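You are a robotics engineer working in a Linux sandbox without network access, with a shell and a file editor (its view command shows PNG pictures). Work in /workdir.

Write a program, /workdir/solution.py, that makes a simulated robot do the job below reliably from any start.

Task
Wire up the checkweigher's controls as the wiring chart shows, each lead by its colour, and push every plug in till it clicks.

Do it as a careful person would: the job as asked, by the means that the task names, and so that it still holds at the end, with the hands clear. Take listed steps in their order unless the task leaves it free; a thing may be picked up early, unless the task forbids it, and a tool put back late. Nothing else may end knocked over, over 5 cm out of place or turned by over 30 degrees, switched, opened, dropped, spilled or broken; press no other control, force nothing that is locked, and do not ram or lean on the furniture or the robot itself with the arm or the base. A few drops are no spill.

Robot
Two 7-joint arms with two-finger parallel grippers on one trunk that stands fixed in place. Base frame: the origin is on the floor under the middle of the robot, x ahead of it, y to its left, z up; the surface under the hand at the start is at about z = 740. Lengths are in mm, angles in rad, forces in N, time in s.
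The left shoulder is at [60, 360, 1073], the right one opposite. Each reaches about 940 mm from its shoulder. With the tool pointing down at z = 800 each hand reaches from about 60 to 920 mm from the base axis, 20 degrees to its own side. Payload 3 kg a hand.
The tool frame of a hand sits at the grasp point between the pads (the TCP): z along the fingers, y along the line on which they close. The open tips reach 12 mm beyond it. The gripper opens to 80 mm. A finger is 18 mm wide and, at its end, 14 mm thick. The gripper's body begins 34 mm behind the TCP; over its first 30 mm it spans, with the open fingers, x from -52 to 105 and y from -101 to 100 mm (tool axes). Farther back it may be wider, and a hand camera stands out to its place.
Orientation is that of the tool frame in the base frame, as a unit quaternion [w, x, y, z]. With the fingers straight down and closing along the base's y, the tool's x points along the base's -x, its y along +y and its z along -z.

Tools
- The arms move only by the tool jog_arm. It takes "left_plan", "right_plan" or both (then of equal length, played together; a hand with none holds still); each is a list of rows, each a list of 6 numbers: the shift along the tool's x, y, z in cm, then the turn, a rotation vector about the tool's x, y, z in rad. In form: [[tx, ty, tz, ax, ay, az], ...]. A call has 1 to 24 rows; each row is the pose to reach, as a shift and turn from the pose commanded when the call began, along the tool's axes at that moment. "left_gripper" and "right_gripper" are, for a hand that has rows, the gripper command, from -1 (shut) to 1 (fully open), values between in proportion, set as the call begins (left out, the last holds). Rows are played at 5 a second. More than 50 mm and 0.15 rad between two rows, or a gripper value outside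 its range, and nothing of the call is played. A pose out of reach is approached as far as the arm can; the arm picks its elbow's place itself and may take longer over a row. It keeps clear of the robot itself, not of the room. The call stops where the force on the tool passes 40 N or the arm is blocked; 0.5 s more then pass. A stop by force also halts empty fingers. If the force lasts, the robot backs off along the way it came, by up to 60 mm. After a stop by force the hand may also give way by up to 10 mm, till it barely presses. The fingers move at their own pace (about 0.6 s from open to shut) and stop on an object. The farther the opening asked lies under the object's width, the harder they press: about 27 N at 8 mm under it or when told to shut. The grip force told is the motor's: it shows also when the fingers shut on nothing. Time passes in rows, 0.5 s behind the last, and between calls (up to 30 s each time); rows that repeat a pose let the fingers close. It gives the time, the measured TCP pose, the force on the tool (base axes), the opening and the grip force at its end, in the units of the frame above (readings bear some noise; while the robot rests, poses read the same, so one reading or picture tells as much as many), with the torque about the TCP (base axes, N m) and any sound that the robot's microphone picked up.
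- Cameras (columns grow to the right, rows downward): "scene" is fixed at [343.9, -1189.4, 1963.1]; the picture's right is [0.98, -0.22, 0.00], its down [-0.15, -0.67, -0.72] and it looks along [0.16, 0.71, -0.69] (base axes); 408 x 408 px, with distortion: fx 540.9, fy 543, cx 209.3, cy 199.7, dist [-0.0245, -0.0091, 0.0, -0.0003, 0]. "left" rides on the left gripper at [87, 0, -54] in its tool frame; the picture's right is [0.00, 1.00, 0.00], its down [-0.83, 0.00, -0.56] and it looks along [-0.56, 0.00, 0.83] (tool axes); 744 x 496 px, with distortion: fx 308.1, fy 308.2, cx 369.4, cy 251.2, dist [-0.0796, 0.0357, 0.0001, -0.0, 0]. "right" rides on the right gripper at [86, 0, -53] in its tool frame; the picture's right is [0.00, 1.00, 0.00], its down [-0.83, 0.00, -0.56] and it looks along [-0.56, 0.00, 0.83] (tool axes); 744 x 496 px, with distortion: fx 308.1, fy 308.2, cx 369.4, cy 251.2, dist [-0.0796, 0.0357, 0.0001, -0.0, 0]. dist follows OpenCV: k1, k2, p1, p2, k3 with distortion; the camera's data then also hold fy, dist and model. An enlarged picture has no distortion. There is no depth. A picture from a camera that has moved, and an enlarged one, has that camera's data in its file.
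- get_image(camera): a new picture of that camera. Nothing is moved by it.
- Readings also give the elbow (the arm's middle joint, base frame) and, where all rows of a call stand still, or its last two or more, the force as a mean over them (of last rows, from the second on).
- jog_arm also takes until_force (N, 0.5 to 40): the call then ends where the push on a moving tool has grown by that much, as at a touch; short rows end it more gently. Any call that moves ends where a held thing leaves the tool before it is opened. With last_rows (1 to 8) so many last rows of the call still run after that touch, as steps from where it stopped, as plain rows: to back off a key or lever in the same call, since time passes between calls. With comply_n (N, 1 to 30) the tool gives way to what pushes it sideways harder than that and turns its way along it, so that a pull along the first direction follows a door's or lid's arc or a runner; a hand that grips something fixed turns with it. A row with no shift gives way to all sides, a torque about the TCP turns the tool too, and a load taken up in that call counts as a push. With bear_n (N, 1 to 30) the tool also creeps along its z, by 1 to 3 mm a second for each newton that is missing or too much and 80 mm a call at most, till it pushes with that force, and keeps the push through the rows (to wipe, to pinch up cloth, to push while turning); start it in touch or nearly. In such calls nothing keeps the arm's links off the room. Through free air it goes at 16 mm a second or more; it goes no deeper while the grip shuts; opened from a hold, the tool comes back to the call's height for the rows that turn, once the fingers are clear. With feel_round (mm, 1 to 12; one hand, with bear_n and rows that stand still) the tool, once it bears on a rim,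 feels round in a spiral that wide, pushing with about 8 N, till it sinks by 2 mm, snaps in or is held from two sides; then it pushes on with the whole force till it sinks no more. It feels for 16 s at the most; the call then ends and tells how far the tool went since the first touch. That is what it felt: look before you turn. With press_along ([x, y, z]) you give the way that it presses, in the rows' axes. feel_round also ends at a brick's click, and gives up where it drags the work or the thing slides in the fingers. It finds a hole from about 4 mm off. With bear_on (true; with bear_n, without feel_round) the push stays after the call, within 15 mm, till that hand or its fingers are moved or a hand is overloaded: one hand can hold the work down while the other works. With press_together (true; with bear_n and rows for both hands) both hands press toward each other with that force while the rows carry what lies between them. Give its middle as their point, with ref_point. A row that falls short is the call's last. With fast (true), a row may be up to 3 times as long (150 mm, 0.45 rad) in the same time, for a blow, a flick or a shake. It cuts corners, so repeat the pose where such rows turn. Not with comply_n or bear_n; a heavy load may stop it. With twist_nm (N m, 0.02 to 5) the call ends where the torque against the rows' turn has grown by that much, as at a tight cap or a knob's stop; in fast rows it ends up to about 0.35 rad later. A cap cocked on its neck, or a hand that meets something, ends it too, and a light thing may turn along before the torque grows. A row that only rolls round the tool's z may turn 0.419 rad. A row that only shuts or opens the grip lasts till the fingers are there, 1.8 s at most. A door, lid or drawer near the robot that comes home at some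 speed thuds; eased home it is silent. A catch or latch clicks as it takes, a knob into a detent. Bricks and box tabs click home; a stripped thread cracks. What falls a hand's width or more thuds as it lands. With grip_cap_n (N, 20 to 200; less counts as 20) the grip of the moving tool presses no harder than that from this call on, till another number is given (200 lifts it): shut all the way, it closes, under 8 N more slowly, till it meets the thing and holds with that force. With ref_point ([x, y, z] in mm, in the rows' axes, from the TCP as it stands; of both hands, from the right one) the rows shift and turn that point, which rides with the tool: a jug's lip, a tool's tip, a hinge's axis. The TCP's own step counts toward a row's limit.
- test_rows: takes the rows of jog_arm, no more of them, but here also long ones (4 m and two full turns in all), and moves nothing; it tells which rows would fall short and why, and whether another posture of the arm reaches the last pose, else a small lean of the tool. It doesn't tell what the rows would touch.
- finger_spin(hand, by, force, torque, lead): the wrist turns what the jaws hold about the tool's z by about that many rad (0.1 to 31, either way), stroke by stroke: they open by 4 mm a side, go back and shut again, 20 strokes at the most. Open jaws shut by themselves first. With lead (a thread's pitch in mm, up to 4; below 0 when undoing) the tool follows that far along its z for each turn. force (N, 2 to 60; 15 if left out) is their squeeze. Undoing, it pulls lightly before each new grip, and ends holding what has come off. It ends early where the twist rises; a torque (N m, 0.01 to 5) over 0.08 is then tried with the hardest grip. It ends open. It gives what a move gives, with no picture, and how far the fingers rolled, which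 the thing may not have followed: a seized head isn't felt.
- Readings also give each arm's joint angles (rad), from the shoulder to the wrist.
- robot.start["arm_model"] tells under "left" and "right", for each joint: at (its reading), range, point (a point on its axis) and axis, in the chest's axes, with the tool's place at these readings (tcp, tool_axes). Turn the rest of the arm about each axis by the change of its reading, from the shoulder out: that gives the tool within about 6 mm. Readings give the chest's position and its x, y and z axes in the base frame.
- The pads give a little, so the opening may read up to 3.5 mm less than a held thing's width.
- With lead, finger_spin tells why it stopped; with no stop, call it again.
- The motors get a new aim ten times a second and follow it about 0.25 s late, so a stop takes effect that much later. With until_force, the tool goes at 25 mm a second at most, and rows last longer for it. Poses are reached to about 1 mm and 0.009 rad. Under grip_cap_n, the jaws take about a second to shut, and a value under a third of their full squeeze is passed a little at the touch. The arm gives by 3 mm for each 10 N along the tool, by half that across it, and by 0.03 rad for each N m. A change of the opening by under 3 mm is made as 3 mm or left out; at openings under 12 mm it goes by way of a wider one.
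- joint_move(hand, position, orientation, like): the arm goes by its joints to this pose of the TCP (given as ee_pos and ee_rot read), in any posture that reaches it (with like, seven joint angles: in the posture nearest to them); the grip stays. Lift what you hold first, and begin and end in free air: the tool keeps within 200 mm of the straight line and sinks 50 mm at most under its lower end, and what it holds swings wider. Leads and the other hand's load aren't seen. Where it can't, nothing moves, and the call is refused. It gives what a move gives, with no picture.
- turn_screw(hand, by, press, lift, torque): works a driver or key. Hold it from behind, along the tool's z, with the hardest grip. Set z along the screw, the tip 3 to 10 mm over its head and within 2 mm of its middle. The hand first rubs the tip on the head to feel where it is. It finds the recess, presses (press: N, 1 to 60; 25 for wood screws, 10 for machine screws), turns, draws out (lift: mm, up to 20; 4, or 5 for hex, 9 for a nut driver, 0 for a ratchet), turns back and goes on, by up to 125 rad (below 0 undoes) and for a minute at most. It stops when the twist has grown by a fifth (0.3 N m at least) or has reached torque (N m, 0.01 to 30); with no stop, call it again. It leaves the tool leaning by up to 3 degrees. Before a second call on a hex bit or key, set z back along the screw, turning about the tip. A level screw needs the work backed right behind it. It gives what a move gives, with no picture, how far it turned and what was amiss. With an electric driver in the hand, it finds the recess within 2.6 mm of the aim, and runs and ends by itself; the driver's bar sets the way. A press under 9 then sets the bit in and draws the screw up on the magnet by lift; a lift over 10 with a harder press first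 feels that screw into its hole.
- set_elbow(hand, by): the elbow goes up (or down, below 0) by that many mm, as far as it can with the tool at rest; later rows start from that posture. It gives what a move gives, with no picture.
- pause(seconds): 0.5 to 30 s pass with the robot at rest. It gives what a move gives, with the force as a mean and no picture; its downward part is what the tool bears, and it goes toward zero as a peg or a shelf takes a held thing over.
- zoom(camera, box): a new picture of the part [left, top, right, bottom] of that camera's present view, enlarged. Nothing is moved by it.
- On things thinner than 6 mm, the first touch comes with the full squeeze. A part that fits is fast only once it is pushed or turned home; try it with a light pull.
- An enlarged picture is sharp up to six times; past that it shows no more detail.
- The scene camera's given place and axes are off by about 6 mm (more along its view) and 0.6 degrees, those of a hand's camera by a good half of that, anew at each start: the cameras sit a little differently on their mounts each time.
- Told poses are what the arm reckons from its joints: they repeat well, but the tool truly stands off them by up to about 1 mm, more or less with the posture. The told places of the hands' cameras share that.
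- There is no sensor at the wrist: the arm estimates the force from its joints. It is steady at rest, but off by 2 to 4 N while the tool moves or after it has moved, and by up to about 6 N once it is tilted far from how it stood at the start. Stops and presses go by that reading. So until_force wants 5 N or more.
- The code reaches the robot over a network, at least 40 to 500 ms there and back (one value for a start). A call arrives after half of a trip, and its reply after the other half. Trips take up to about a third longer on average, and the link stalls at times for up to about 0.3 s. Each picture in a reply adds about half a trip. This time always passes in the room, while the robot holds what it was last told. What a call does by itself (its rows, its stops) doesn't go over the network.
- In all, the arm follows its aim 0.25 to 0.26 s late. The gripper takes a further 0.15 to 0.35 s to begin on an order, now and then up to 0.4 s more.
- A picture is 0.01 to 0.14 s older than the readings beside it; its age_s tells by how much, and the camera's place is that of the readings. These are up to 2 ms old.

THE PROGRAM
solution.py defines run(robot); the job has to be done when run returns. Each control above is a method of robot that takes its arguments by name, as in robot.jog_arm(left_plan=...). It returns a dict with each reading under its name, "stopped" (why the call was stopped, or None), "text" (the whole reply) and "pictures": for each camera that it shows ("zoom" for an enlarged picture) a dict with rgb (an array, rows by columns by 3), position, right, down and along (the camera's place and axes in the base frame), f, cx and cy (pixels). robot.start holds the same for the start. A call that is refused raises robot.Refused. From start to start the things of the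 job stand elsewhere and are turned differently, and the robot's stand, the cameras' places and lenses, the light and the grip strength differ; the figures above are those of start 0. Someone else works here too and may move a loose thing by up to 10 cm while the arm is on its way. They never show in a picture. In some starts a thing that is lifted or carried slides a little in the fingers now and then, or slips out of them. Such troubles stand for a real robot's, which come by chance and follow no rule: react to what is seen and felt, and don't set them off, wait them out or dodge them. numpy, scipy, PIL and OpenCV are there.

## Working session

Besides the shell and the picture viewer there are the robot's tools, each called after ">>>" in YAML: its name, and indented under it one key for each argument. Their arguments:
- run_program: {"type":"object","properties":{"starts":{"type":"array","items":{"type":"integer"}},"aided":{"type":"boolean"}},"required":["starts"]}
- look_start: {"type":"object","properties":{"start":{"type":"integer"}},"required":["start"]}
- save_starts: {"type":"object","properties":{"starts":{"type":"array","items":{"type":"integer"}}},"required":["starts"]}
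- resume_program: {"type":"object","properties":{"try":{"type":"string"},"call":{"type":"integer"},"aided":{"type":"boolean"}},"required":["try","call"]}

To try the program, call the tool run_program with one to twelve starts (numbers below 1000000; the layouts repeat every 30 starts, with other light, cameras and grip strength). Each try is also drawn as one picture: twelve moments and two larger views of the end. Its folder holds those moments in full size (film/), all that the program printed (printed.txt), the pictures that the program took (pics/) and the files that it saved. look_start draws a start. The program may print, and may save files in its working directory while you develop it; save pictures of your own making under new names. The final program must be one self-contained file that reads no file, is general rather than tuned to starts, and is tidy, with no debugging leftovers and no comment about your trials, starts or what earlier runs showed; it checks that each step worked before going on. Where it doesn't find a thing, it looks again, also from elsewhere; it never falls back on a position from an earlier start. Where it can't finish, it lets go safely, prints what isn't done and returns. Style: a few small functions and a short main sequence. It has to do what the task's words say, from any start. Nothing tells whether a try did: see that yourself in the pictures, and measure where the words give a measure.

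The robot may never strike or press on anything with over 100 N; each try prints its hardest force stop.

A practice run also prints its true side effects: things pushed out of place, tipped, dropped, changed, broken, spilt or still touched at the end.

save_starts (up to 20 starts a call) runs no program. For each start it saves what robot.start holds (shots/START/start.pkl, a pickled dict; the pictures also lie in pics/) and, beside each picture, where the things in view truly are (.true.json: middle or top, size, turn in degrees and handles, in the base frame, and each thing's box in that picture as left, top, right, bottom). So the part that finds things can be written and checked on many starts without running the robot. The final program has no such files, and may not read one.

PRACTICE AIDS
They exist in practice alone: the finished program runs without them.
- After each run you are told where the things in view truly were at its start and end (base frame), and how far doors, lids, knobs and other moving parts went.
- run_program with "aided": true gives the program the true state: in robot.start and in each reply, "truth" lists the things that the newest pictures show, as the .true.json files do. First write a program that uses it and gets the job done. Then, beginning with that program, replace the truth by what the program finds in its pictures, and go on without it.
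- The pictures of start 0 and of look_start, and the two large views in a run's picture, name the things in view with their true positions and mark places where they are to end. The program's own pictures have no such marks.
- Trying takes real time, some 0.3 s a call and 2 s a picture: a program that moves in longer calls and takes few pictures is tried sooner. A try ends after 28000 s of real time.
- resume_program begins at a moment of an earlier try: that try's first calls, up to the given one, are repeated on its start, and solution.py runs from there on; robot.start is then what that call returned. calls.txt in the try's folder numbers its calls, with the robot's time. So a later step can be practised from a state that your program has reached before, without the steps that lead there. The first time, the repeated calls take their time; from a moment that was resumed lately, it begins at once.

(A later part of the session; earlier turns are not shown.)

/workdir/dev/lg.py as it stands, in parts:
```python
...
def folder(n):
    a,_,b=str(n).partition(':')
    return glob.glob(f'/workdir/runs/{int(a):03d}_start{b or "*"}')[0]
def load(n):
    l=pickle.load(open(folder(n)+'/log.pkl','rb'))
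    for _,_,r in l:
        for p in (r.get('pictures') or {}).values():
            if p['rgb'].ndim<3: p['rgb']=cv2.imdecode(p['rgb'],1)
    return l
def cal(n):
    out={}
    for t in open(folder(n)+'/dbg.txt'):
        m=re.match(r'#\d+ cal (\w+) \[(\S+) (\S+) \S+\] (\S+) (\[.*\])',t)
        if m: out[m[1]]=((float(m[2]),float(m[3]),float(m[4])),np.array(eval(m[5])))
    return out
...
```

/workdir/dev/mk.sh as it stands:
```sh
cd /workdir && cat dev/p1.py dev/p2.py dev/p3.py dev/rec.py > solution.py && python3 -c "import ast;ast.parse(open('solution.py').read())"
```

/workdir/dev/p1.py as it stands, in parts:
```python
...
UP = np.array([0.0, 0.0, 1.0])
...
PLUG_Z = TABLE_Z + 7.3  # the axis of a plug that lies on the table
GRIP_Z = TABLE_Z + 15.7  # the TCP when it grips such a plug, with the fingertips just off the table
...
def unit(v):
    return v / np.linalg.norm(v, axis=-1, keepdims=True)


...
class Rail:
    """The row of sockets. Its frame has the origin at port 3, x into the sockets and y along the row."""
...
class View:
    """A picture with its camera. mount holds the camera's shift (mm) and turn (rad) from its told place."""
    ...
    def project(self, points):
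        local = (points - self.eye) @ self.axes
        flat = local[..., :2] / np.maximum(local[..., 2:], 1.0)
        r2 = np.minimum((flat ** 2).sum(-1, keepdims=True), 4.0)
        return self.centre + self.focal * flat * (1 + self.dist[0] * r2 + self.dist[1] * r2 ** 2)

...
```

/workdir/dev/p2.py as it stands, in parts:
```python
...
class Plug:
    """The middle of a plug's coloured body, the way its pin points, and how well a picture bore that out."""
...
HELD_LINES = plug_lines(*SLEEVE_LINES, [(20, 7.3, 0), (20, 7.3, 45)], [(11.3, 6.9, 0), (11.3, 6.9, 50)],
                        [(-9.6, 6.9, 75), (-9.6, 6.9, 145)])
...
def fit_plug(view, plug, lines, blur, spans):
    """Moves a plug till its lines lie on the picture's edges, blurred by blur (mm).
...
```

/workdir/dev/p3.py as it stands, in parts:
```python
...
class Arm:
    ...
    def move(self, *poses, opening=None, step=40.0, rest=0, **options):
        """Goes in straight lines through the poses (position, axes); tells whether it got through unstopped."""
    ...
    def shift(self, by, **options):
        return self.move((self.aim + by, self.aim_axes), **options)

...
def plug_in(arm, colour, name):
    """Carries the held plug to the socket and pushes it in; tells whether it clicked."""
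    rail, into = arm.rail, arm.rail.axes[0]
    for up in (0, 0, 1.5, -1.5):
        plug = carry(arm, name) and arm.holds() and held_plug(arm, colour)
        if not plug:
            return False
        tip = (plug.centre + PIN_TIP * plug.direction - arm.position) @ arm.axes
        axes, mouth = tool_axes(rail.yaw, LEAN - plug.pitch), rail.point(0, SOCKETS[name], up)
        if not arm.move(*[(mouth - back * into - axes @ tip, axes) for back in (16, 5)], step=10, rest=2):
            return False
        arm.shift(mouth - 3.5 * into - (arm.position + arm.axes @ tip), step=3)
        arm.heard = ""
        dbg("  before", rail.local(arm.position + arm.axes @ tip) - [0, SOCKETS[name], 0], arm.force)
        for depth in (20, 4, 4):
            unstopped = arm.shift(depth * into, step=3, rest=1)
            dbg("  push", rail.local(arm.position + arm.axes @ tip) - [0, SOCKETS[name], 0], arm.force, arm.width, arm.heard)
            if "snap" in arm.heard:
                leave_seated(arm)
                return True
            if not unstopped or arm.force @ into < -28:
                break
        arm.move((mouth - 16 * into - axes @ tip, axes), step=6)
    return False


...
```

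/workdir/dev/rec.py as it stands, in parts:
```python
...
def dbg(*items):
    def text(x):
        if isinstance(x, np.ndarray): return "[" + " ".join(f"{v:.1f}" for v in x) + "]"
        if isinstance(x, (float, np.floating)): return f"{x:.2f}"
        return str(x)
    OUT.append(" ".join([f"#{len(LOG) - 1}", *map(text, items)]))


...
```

View /workdir/v/a.png

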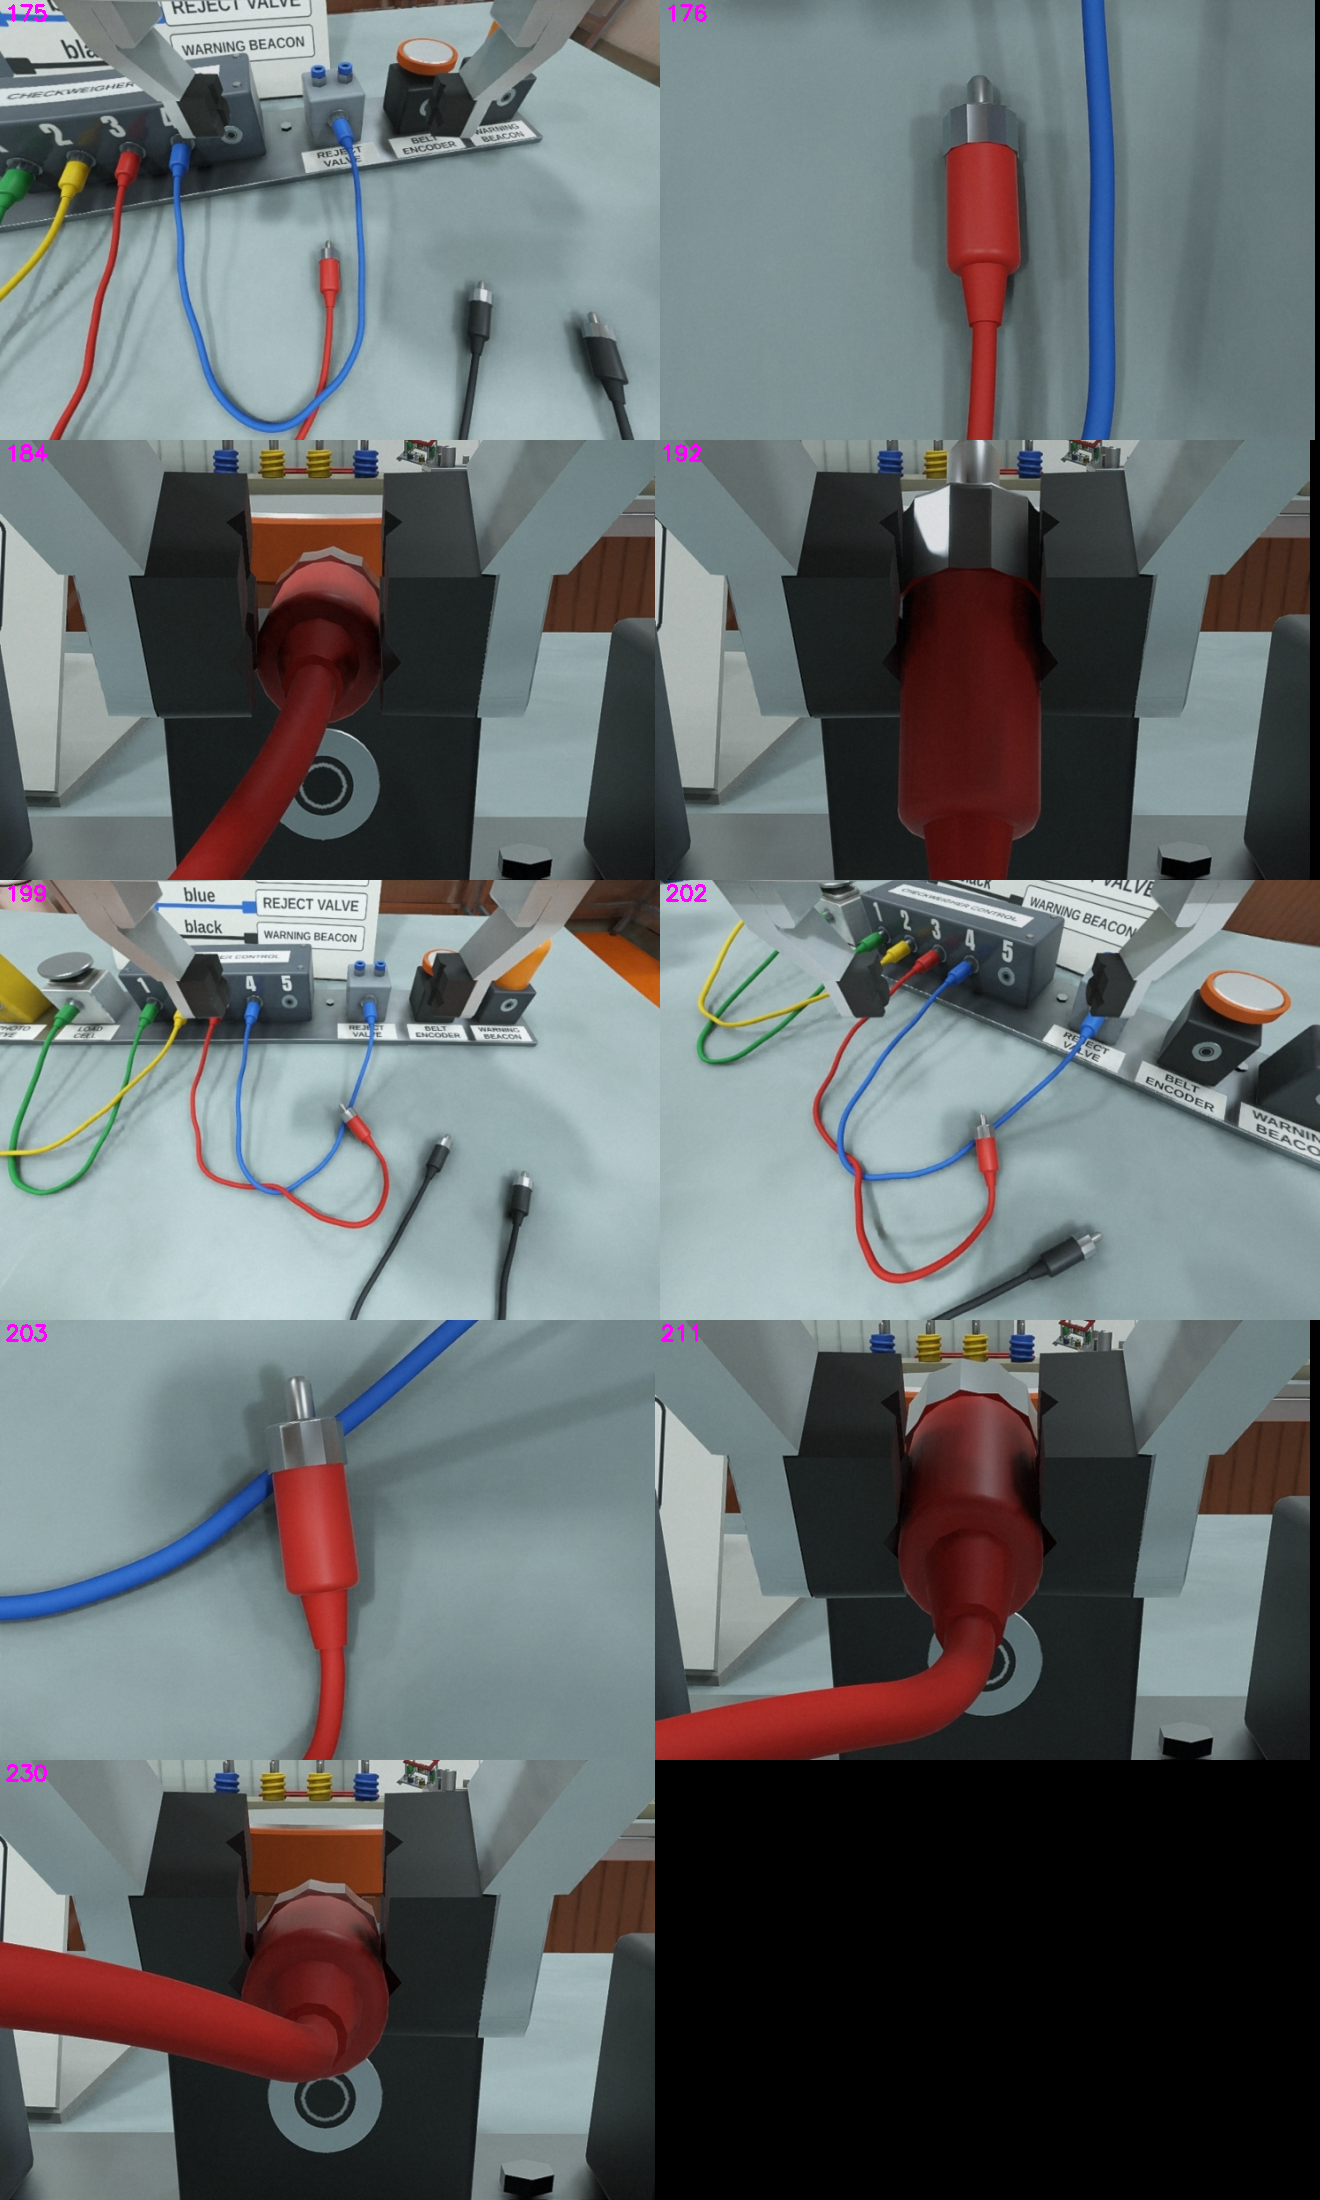

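```bash
cd /workdir; cat > dev/h1.py <<'EOF'
import sys,glob,re,pickle; sys.path.insert(0,'dev')
from lg import *
from multiprocessing import Pool
exec(open('dev/p1.py').read()+open('dev/p2.py').read())
def cases(run):
    l=load(run); c=cal(run); out=[]
    for t in open(folder(run)+'/dbg.txt'):
        m=re.match(r'#(\d+)\s+held',t)
        if m:
            i=int(m[1]); side=l[i][1]['camera']; r=l[i-1][2]
            out.append((run,i,l[i][2]['pictures']['zoom'],np.array(r[side+'_ee_pos']),c[side]))
    return out
def work(run):
    res=[]
    for run,i,pic,pos,(rl,mount) in cases(run):
        rail=Rail(*rl); v=View(pic,mount)
        e=Plug(pos+2*rail.axes[0]-(GRIP_Z-PLUG_Z)*UP,rail.axes[0])
        row=[]
        for spans in ([7,3,0,8,8],[16,3,0,8,8]):
            p=fit_plug(v,e,HELD_LINES,0.16,spans)
            row.append((*(e.axes@(p.centre-e.centre)),p.pitch,p.score))
        res.append((run,i,np.array(row)))
    return res
if __name__=='__main__':
    runs=[f"{int(f[5:8])}:{f.split('start')[1]}" for f in sorted(glob.glob('runs/02[013]_start*'))]
    with Pool(8) as p: res=sum(p.map(work,runs),[])
    pickle.dump(res,open('/tmp/h1.pkl','wb'))
    np.set_printoptions(precision=2,suppress=True)
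    print(len(res))
    for run,i,r in res:
        if abs(r[0,0]-r[1,0])>1.5 or abs(r[0,3]-r[1,3])>1.5 or r[0,4]<0.45 or abs(r[0,3])>3: print(run,i,r[0],r[1])
EOF
nproc; OMP_NUM_THREADS=1 python3 dev/h1.py
```

```text
2
372
20:30 141 [ 0.09  0.1  -5.09  3.22  0.41] [ 0.31  0.08 -5.1   3.36  0.41]
20:31 205 [0.78 1.17 0.14 0.13 0.44] [0.76 1.18 0.14 0.2  0.44]
20:31 225 [-0.31  0.99 -0.08  0.41  0.43] [-0.49  0.99 -0.05  0.37  0.43]
20:32 100 [-1.17 -0.21 -5.84 -4.96  0.42] [-1.12 -0.24 -5.89 -5.06  0.42]
20:32 224 [ 0.81 -0.21 -3.11 10.25  0.52] [ 1.21 -0.25 -3.19 10.37  0.52]
20:33 102 [-2.2   0.2  -3.25 -8.39  0.37] [-2.96  0.18 -3.11 -8.46  0.37]
20:34 178 [-2.57 -0.63  1.17 -3.94  0.53] [-3.14 -0.62  1.22 -3.93  0.53]
20:34 198 [ 4.15 -0.71  1.49 -6.01  0.45] [ 5.03 -0.71  1.37 -5.97  0.47]
20:35 100 [-0.26 -0.21  0.8  -4.93  0.51] [ 0.34 -0.25  0.78 -4.63  0.51]
20:36 205 [-0.07 -0.15 -0.47  0.28  0.54] [ 1.79 -0.07 -0.71  0.78  0.54]
20:36 281 [-0.95 -0.03  2.72  7.85  0.45] [-1.27 -0.05  2.75  7.75  0.45]
20:39 164 [ 0.15  1.32  5.85 -5.03  0.39] [-4.94  1.33  6.03 -5.46  0.41]
20:39 204 [ 1.58  1.59  1.96 -5.33  0.51] [ 1.8   1.58  1.9  -5.5   0.51]
20:42 184 [-5.83  0.73 -3.11  0.9   0.43] [-6.43  0.7  -2.98  0.84  0.46]
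20:42 224 [ 1.02  1.04  0.88 -0.08  0.43] [ 0.94  1.    0.87 -0.14  0.43]
20:42 244 [-0.2   0.57  2.05 -5.88  0.41] [-0.69  0.57  2.14 -5.85  0.41]
21:37 80 [-1.    1.26  0.07  3.45  0.54] [-1.05  1.23  0.06  3.43  0.54]
21:41 164 [-1.39 -1.09  2.36 -6.48  0.56] [-1.62 -1.06  2.4  -6.53  0.56]
21:44 224 [-6.97 -0.23 -1.28 -0.45  0.46] [-8.94 -0.33 -0.98 -0.69  0.51]
21:45 184 [-0.43  0.43 -2.43  0.    0.44] [-0.08  0.46 -2.48  0.04  0.44]
21:46 184 [6.47 0.75 0.69 0.64 0.54] [8.44 0.72 0.41 1.01 0.59]
21:49 247 [ 1.31 -1.   -0.19 -0.29  0.44] [ 1.47 -0.98 -0.21 -0.18  0.45]
21:66 225 [ 0.31  1.37 -3.54  0.77  0.44] [ 0.13  1.39 -3.51  0.62  0.44]
21:66 265 [1.53 1.22 0.44 3.39 0.57] [1.86 1.26 0.37 3.38 0.57]
21:75 164 [-7.46 -0.63 -0.28  0.43  0.42] [-9.15 -0.67  0.01  0.13  0.47]
23:62 100 [ 0.33 -1.41 -5.02 -5.57  0.42] [ 0.4  -1.45 -5.04 -5.55  0.42]
23:63 110 [-0.73 -1.09 -4.94 -5.14  0.45] [-0.48 -1.06 -4.99 -5.11  0.45]
23:65 100 [ 0.3   0.87  2.36 -5.66  0.46] [ 0.49  0.86  2.32 -5.49  0.46]
23:65 186 [-0.04  0.71  0.69  0.23  0.43] [-0.2   0.7   0.72  0.2   0.43]
23:68 184 [ 0.61  0.42  2.4  -6.16  0.49] [ 4.09  0.46  1.96 -5.94  0.49]
23:68 192 [ 0.98 -0.1   2.46 -9.04  0.31] [ 1.2  -0.15  2.44 -9.09  0.31]
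23:68 211 [ 0.99  1.04  1.3  11.97  0.34] [ 0.77  1.04  1.32 11.89  0.35]
23:69 204 [-0.34  0.92  1.2  -3.29  0.57] [-0.    0.91  1.14 -3.32  0.57]
23:71 164 [-1.47  1.18  2.87 -5.97  0.52] [-1.46  1.17  2.89 -5.87  0.52]
```

```bash
cd /workdir; cat > dev/h2.py <<'EOF'
import sys; sys.path.insert(0,'dev')
from h1 import *
np.set_printoptions(precision=2,suppress=True)
def draw(v,p):
    im=v.rgb.copy()
    side=unit(np.cross(v.eye-p.centre,p.direction)); fr=np.stack([p.direction,side,np.cross(p.direction,side)])
    for c in v.project(p.centre+HELD_LINES@fr): cv2.polylines(im,[(c*8).astype(np.int32)],False,(0,255,0),1,cv2.LINE_AA,3)
    return im[::-1,::-1]
ims=[]
for a in sys.argv[1:]:
    run,_,i=a.rpartition(':')
    for run,j,pic,pos,(rl,mount) in cases(run):
        if j!=int(i): continue
        rail=Rail(*rl); v=View(pic,mount)
        e=Plug(pos+2*rail.axes[0]-(GRIP_Z-PLUG_Z)*UP,rail.axes[0]); row=[]
        for ah in (-12,-8,-4,0,4,8,12,16):
            p=fit_plug(v,Plug(e.centre+ah*e.direction,e.direction),HELD_LINES,0.16,[2,3,0,8,8])
            print(a,ah,e.axes@(p.centre-e.centre),round(p.pitch,1),round(p.score,3))
            if ah in (0,8,12): row.append(cv2.resize(draw(v,p),(600,400),interpolation=cv2.INTER_AREA))
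        ims.append(np.hstack(row))
cv2.imwrite('v/a.png',np.vstack(ims)[...,::-1])
EOF
python3 dev/h2.py 23:68:184 23:68:230 21:46:184
```

```text
23:68:184 -12 [-12.11   0.26   3.92] -7.7 0.415
23:68:184 -8 [-7.85  0.44  3.42] -7.1 0.438
23:68:184 -4 [-3.95  0.19  2.99] -6.4 0.453
23:68:184 0 [0.27 0.44 2.44] -6.1 0.485
23:68:184 4 [3.97 0.45 1.96] -5.9 0.492
23:68:184 8 [8.08 0.   1.3 ] -5.1 0.481
23:68:184 12 [11.64  0.16  0.87] -4.8 0.469
23:68:184 16 [15.88  0.3   0.38] -4.8 0.456
23:68:230 -12 [-11.74   0.69   2.67] -6.6 0.426
23:68:230 -8 [-8.12  0.69  2.16] -6.2 0.42
23:68:230 -4 [-3.31  0.96  0.43] 0.1 0.48
23:68:230 0 [-0.1   0.93 -0.07] 0.7 0.513
23:68:230 4 [ 3.52  0.9  -0.62] 1.2 0.479
23:68:230 8 [ 7.87  0.98 -1.26] 2.0 0.435
23:68:230 12 [12.57  1.07 -1.94] 2.7 0.416
23:68:230 16 [15.58  1.08 -2.41] 3.2 0.405
21:46:184 -12 [-11.74   1.49   4.01] -7.0 0.372
21:46:184 -8 [-8.28  0.68  3.68] -7.6 0.392
21:46:184 -4 [-3.9   1.03  3.01] -6.2 0.44
21:46:184 0 [0.64 0.93 1.46] -0.2 0.464
21:46:184 4 [5.08 0.78 0.86] 0.4 0.53
21:46:184 8 [8.24 0.73 0.42] 0.8 0.6
21:46:184 12 [11.45  0.62 -0.03] 1.4 0.6
21:46:184 16 [16.01  0.53 -0.65] 2.1 0.532
```

View /workdir/v/a.png

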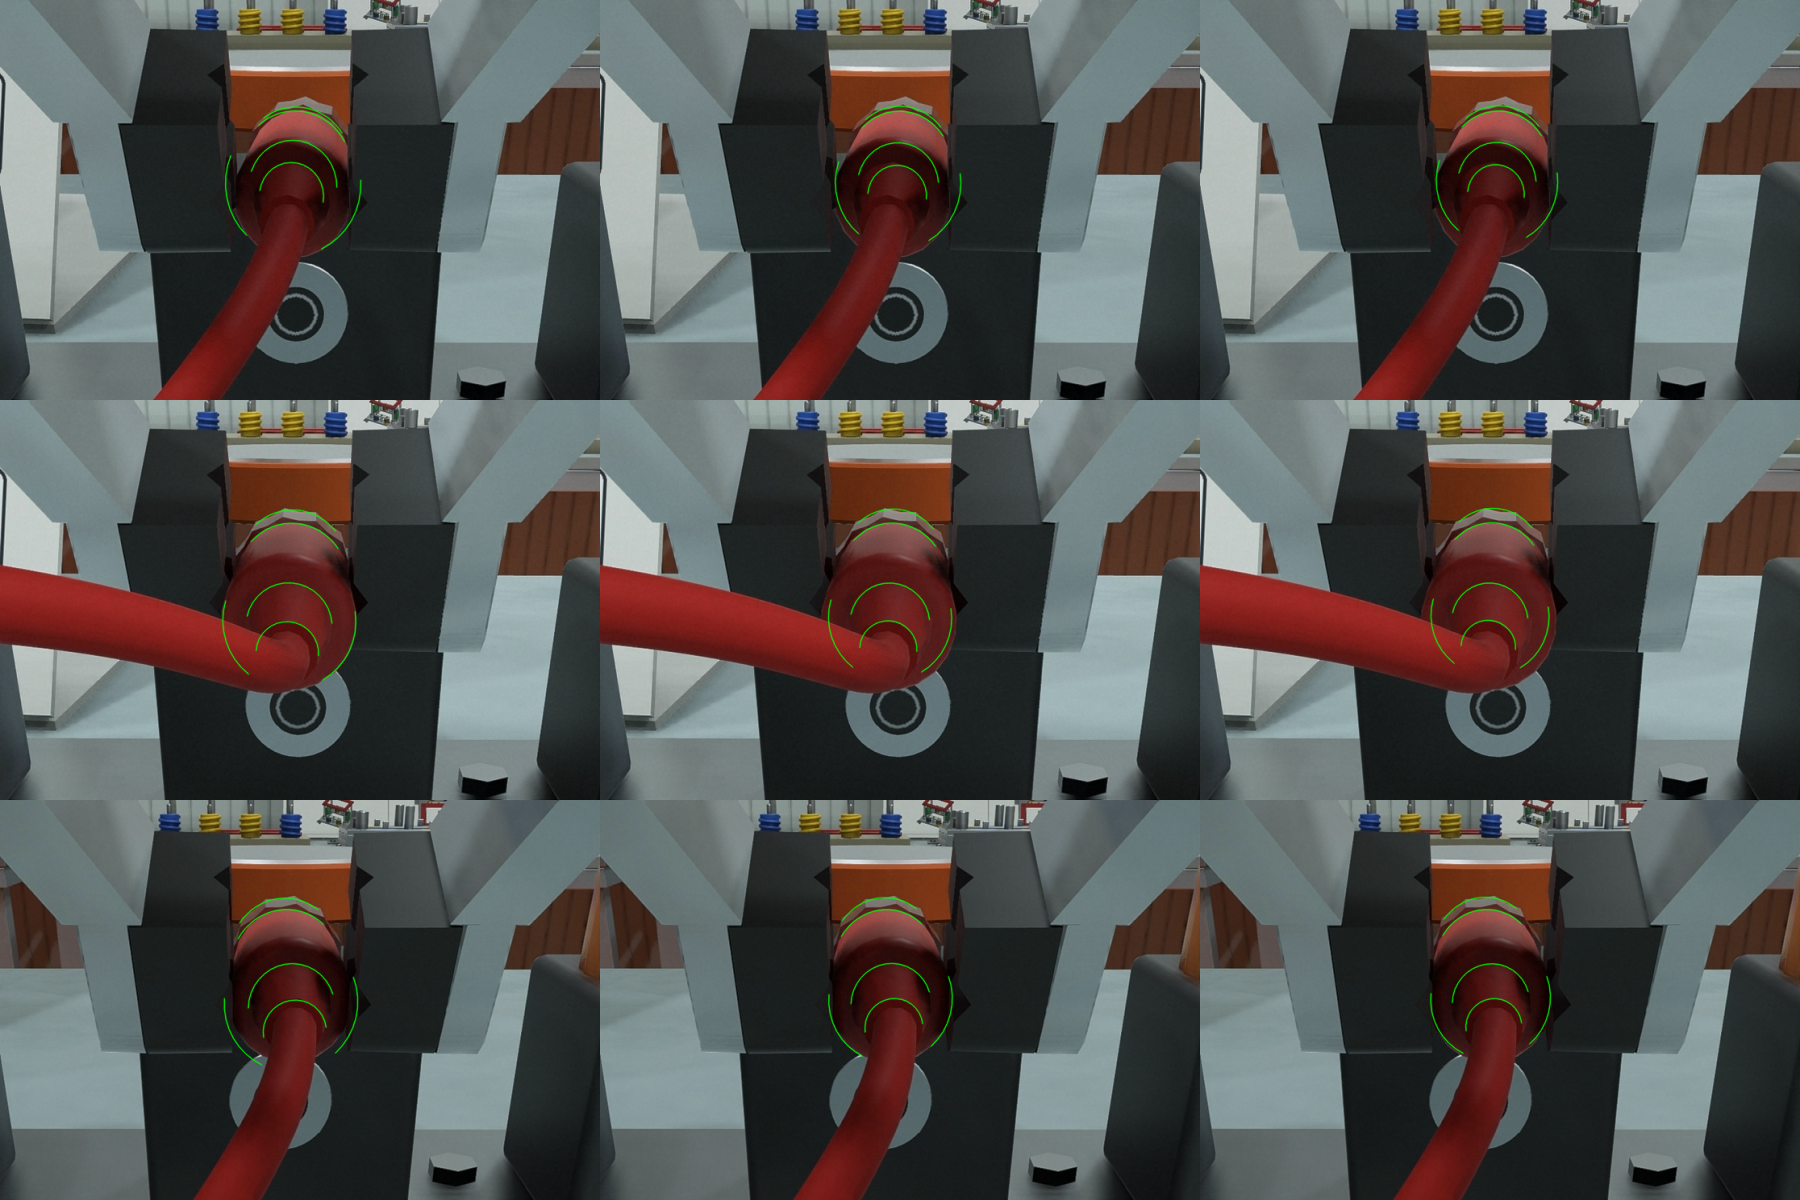

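```bash
cd /workdir; for c in 020_start34:198 020_start35:100 020_start39:164 020_start39:204 020_start42:244 021_start41:164 023_start65:100 023_start71:164 021_start46:184; do echo "== $c"; grep -A4 "^#${c#*:}   held" runs/${c%:*}/dbg.txt | cut -c1-120; done; python3 dev/h2.py 20:34:198 20:42:244 21:41:164 23:65:100 23:71:164 >/dev/null; python3 - <<'EOF'
import glob,re,numpy as np
f=[]
for d in sorted(glob.glob('/workdir/runs/02[013]_start*')):
    for t in open(d+'/dbg.txt'):
        m=re.match(r'#(\d+)\s+before \[(.*?)\] \[(.*?)\]',t)
        if m: f.append((d[-12:],m[1],*map(float,m[3].split())))
a=np.array([x[2:] for x in f]); print(len(a),a.mean(0),a.std(0),np.sort(a[:,0])[:10])
print([x for x in f if x[2]<-3])
EOF
```

```text
== 020_start34:198
#198   held [4.3 -0.8 1.5] -5.92 0.45 12.90 red
#200   before [-6.5 0.0 -0.8] [-14.7 2.7 -2.6]
#201   push [6.1 0.1 -2.2] [-36.5 1.3 -1.9] 13.30 
#204   held [2.1 -0.5 -1.3] -0.24 0.55 13.30 red
#206   before [-3.5 0.0 0.0] [0.9 0.2 -0.7]
== 020_start35:100
#100   held [0.1 -0.3 0.8] -4.76 0.53 13.20 green
#102   before [-3.7 -0.5 -0.2] [0.4 2.5 0.6]
#103   push [9.0 0.1 -0.6] [-23.4 5.9 3.7] 13.40 heard: snap
#109  seen yellow [-107.1 114.8] 1.56 0.95 0.51
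#110  seen yellow [-109.4 198.7] 1.23 0.91 0.48
== 020_start39:164
#164   held [-4.8 1.4 6.1] -5.43 0.41 13.70 red
#167    ! [] stopped in row 7 (right hand): the force on the tool changed by as much as was asked; the commanded pose no
#172  seen red [-123.1 -212.2] -36.00 0.96 0.52
#173  seen red [-120.3 -235.2] -34.13 0.94 0.51
#173 red belt encoder right
== 020_start39:204
#204   held [1.5 1.6 2.1] -4.91 0.53 13.30 red
#206   before [-3.1 0.3 0.2] [0.5 1.4 -1.3]
#207   push [8.2 0.9 0.7] [-25.4 -5.8 6.4] 13.30 heard: snap
#213  seen black [-160.8 -248.7] 23.39 0.74 0.62
#214  seen black [-111.4 -339.9] 20.02 0.63 0.54
== 020_start42:244
#244   held [-0.1 0.6 2.1] -5.76 0.41 13.50 black
#246   before [-4.1 0.3 -0.1] [0.9 -0.5 -0.5]
#247   push [6.6 0.8 -1.2] [-24.3 -7.4 1.5] 13.50 heard: snap
#252  check warning beacon [-0.0 0.5 0.0] -0.86 0.38 black
#254  check belt encoder [0.6 0.6 0.0] -0.06 0.42 red
== 021_start41:164
#164   held [-1.3 -1.1 2.3] -6.48 0.57 13.40 red
#166   before [-3.6 0.2 -0.1] [-1.6 1.1 -0.2]
#167   push [9.4 0.6 0.1] [-22.5 -2.4 4.4] 13.40 heard: snap
#173  seen red [-160.7 -116.8] -43.18 0.99 0.56
#173 red belt encoder right
== 023_start65:100
#100   held [0.4 0.8 2.3] -5.54 0.46 13.70 green
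#102   before [-3.1 -0.2 0.6] [1.6 0.0 1.1]
#103   push [8.8 0.1 -0.0] [-23.7 5.2 5.2] 13.70 heard: snap
#109  seen yellow [-106.3 114.1] 1.80 0.94 0.47
#110  seen yellow [-109.0 198.3] 1.72 0.94 0.47
== 023_start71:164
#164   held [-1.2 1.2 2.9] -5.92 0.53 13.60 red
#166   before [-4.1 -0.0 -0.0] [-2.4 0.6 -0.7]
#167   push [8.2 0.2 0.2] [-23.7 -5.1 5.5] 13.60 heard: snap
#173  seen red [-162.5 -111.0] -39.02 0.96 0.54
#173 red belt encoder right
== 021_start46:184
#184   held [7.2 0.8 0.6] 0.75 0.55 13.20 red
#187    ! [] stopped in row 7 (right hand): the force on the tool changed by as much as was asked; the commanded pose no
#192  seen red [-59.9 -149.2] 13.75 0.90 0.43
#192 red belt encoder right
#195   close [-60.4 -148.4] 13.52 0.48
352 [-0.55170455  0.11903409 -0.05482955] [1.76187447 1.22305327 1.25060416] [-18.1 -14.7  -4.1  -4.   -4.   -3.8  -3.8  -3.5  -3.3  -3.2]
[('/020_start33', '39', -3.5, -0.4, 1.6), ('/020_start34', '200', -14.7, 2.7, -2.6), ('/021_start38', '59', -3.8, -0.1, 0.5), ('/021_start45', '247', -3.8, 2.2, 1.1), ('/021_start47', '222', -4.0, 0.8, 1.2), ('/021_start47', '243', -3.2, -0.1, 1.1), ('/021_start47', '263', -3.3, 0.2, 0.1), ('/021_start73', '82', -4.0, -0.7, -0.8), ('/021_start73', '123', -3.2, -0.6, -1.1), ('/023_start64', '82', -4.1, -0.2, -2.2), ('/023_start68', '186', -18.1, -6.6, -5.5)]
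```

View /workdir/v/a.png

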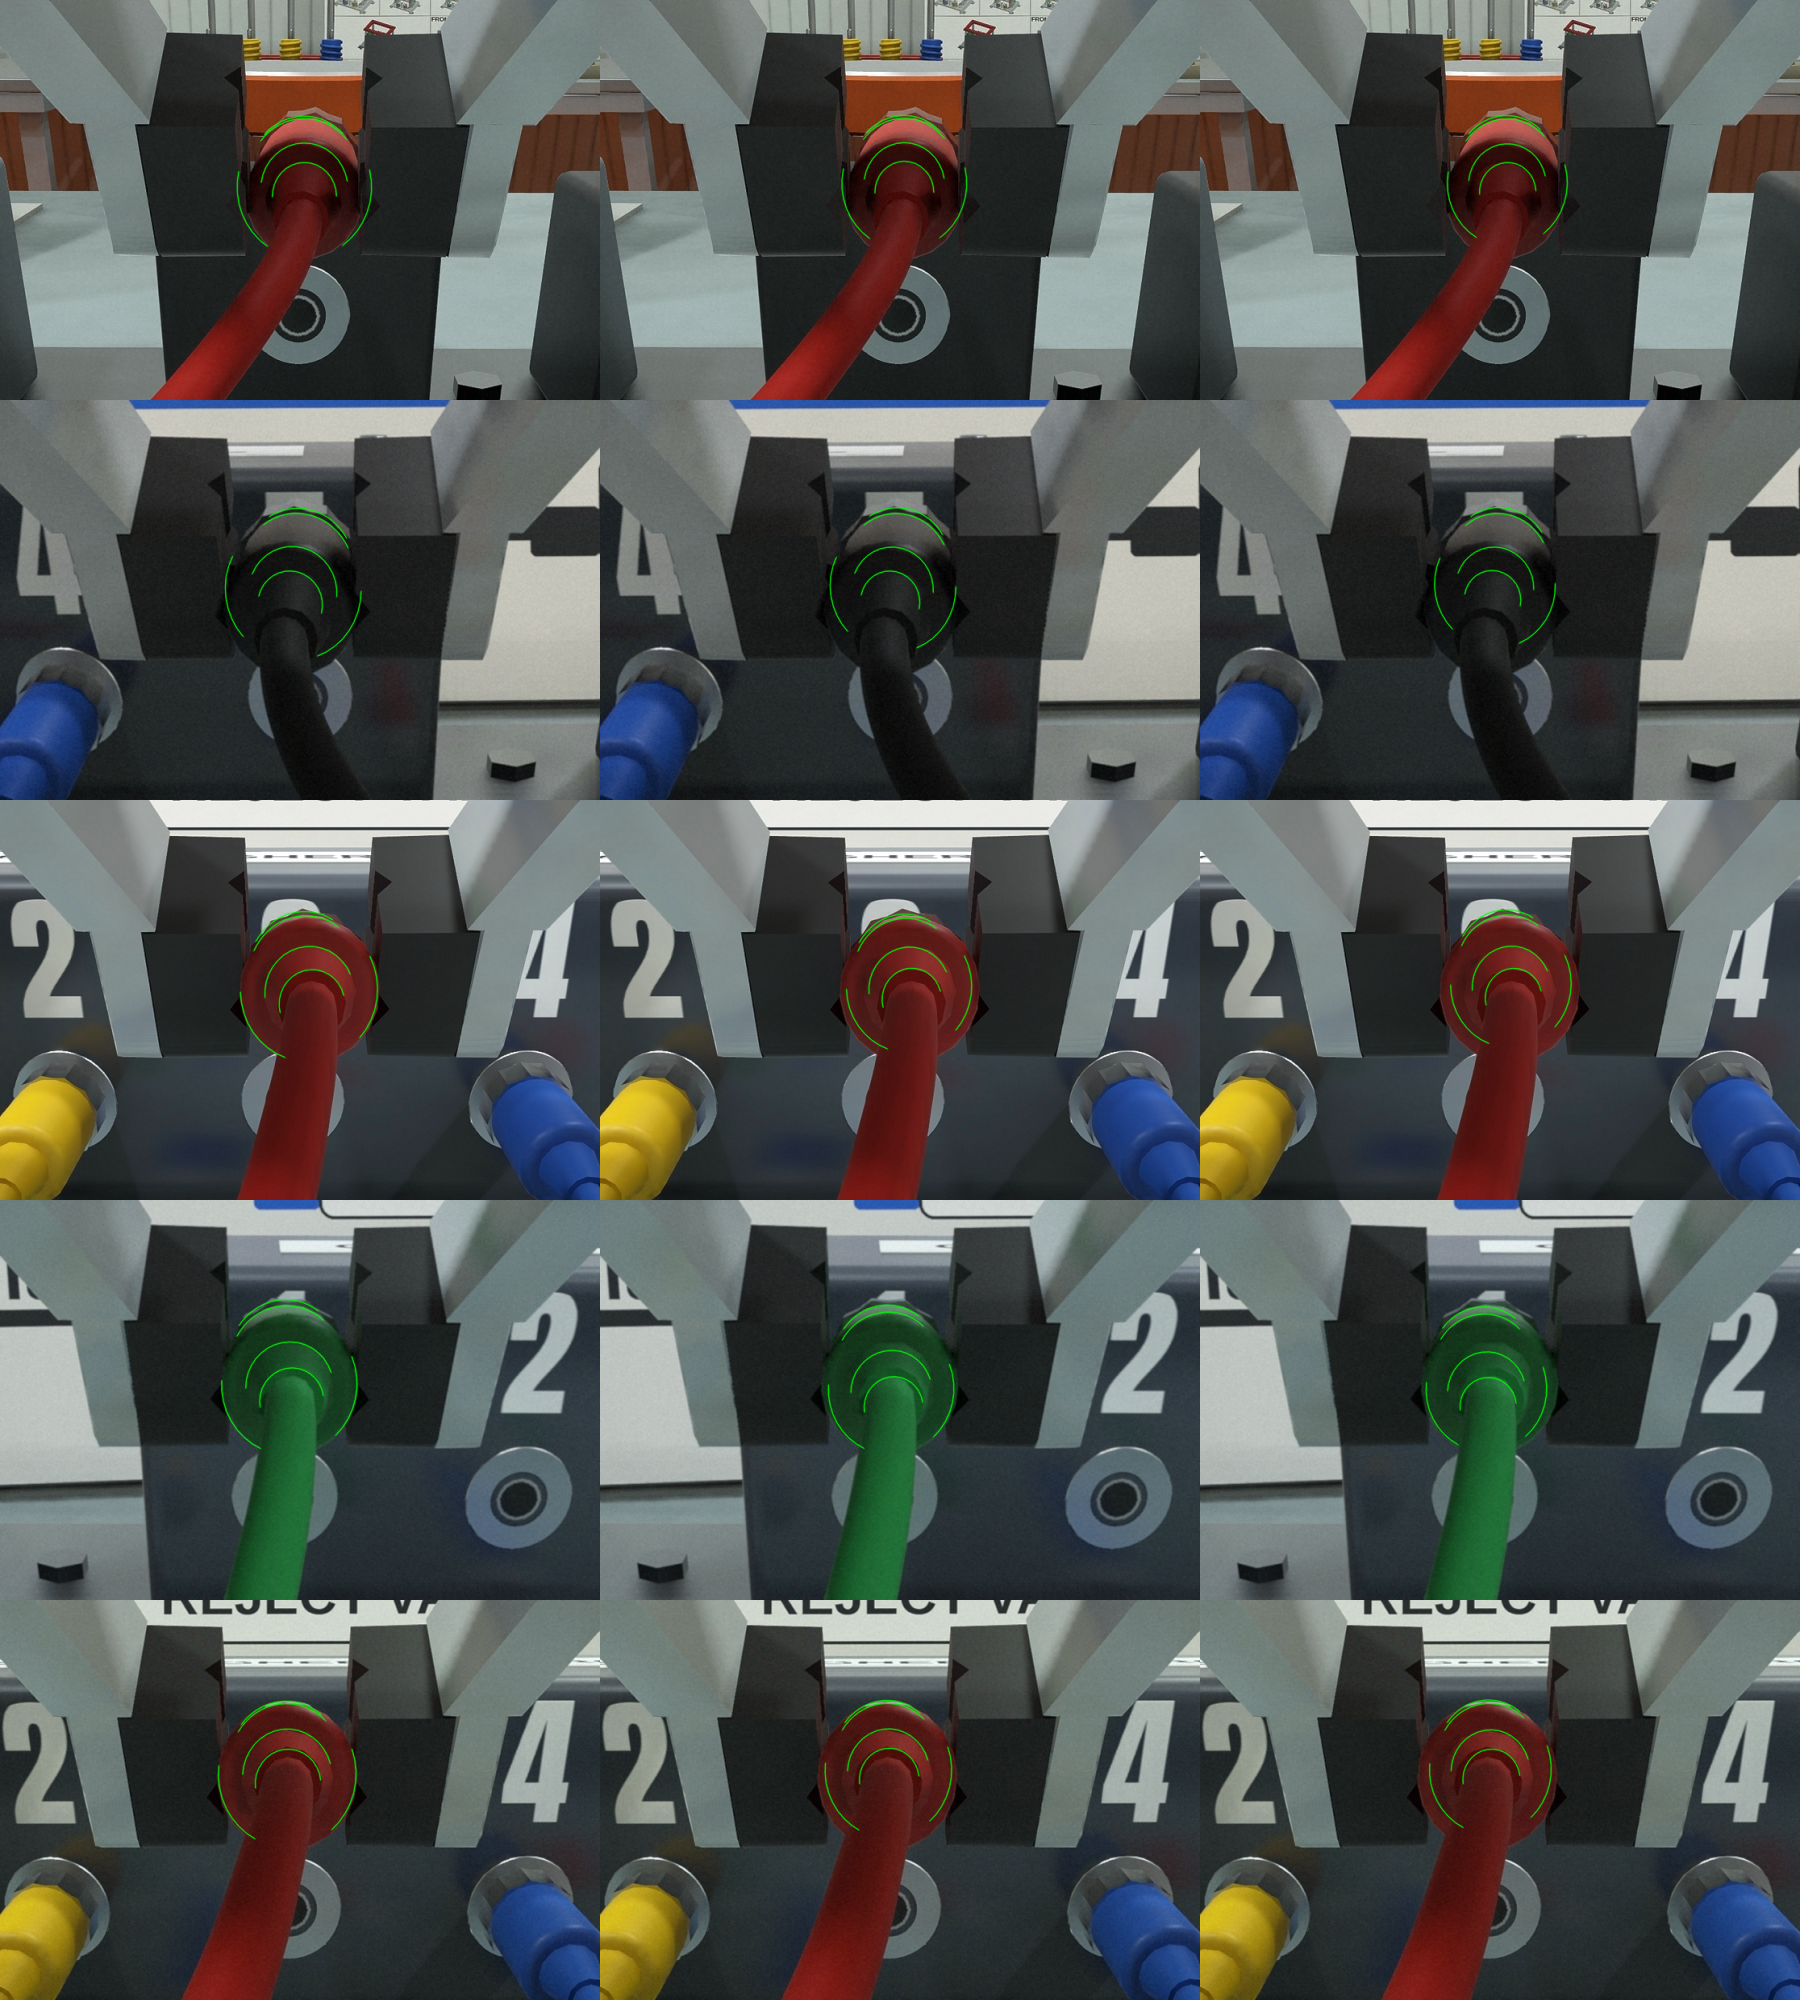

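```bash
cd /workdir; python3 - <<'EOF'
import glob,re,numpy as np
from collections import Counter
c=Counter()
for d in sorted(glob.glob('/workdir/runs/02[013]_start*')):
    L=open(d+'/dbg.txt').read().splitlines()
    for k,t in enumerate(L):
        if re.match(r'#\d+\s+before',t):
            seq=[]
            for u in L[k+1:k+6]:
                if ' push [' in u: seq.append(u)
                elif '!' in u: continue
                else: break
            c[len(seq),'snap' in seq[-1]]+=1
            if len(seq)>1 or 'snap' not in seq[-1]: print(d[-11:],L[k-1][:60],*[s[:70] for s in seq],sep=' | ')
print(c)
EOF
```

```text
020_start34 | #198   held [4.3 -0.8 1.5] -5.92 0.45 12.90 red | #201   push [6.1 0.1 -2.2] [-36.5 1.3 -1.9] 13.30 
023_start68 | #184   held [0.4 0.5 2.5] -6.20 0.49 13.30 red | #187   push [14.6 2.4 -0.2] [-19.7 -2.6 -3.3] 13.60  | #188   push [15.8 2.3 -0.9] [-27.4 -3.5 -1.4] 13.60  | #189   push [18.6 3.3 -0.8] [-4.8 -0.8 1.2] 13.60 
Counter({(1, True): 350, (1, False): 1, (3, False): 1})
```

```bash
cd /workdir; cp dev/p3.py dev/p3_v5.py; python3 - <<'EOF'
s=open('dev/p3.py').read()
old='''        if not arm.move(*[(mouth - back * into - axes @ tip, axes) for back in (16, 5)], step=10, rest=2):
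            return False
'''
new='''        clear, close = [(mouth - back * into - axes @ tip, axes) for back in (16, 5)]
        if not arm.move(clear, close, step=10, rest=2) or arm.force @ into < -9:  # the pin met something too soon
            dbg("   ! early touch", arm.force)
            arm.shift(-20 * into, step=6)
            return False
'''
assert old in s; s=s.replace(old,new)
old='''        for depth in (20, 4, 4):'''; assert old in s; s=s.replace(old,'''        for depth in (20, 4):''')
old='''arm.force @ into < -28:'''; assert old in s; s=s.replace(old,'''arm.force @ into < -26:''')
old='''        arm.move((mouth - 16 * into - axes @ tip, axes), step=6)'''; assert old in s; s=s.replace(old,'''        arm.move(clear, step=6)''')
open('dev/p3.py','w').write(s)
EOF
sh dev/mk.sh; sed -n '/^def plug_in/,/^def wire_lead/p' solution.py
```

```text
def plug_in(arm, colour, name):
    """Carries the held plug to the socket and pushes it in; tells whether it clicked."""
    rail, into = arm.rail, arm.rail.axes[0]
    for up in (0, 0, 1.5, -1.5):
        plug = carry(arm, name) and arm.holds() and held_plug(arm, colour)
        if not plug:
            return False
        tip = (plug.centre + PIN_TIP * plug.direction - arm.position) @ arm.axes
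        axes, mouth = tool_axes(rail.yaw, LEAN - plug.pitch), rail.point(0, SOCKETS[name], up)
        clear, close = [(mouth - back * into - axes @ tip, axes) for back in (16, 5)]
        if not arm.move(clear, close, step=10, rest=2) or arm.force @ into < -9:  # the pin met something too soon
            dbg("   ! early touch", arm.force)
            arm.shift(-20 * into, step=6)
            return False
        arm.shift(mouth - 3.5 * into - (arm.position + arm.axes @ tip), step=3)
        arm.heard = ""
        dbg("  before", rail.local(arm.position + arm.axes @ tip) - [0, SOCKETS[name], 0], arm.force)
        for depth in (20, 4):
            unstopped = arm.shift(depth * into, step=3, rest=1)
            dbg("  push", rail.local(arm.position + arm.axes @ tip) - [0, SOCKETS[name], 0], arm.force, arm.width, arm.heard)
            if "snap" in arm.heard:
                leave_seated(arm)
                return True
            if not unstopped or arm.force @ into < -26:
                break
        arm.move(clear, step=6)
    return False


def wire_lead(arms, colour, wired):
```

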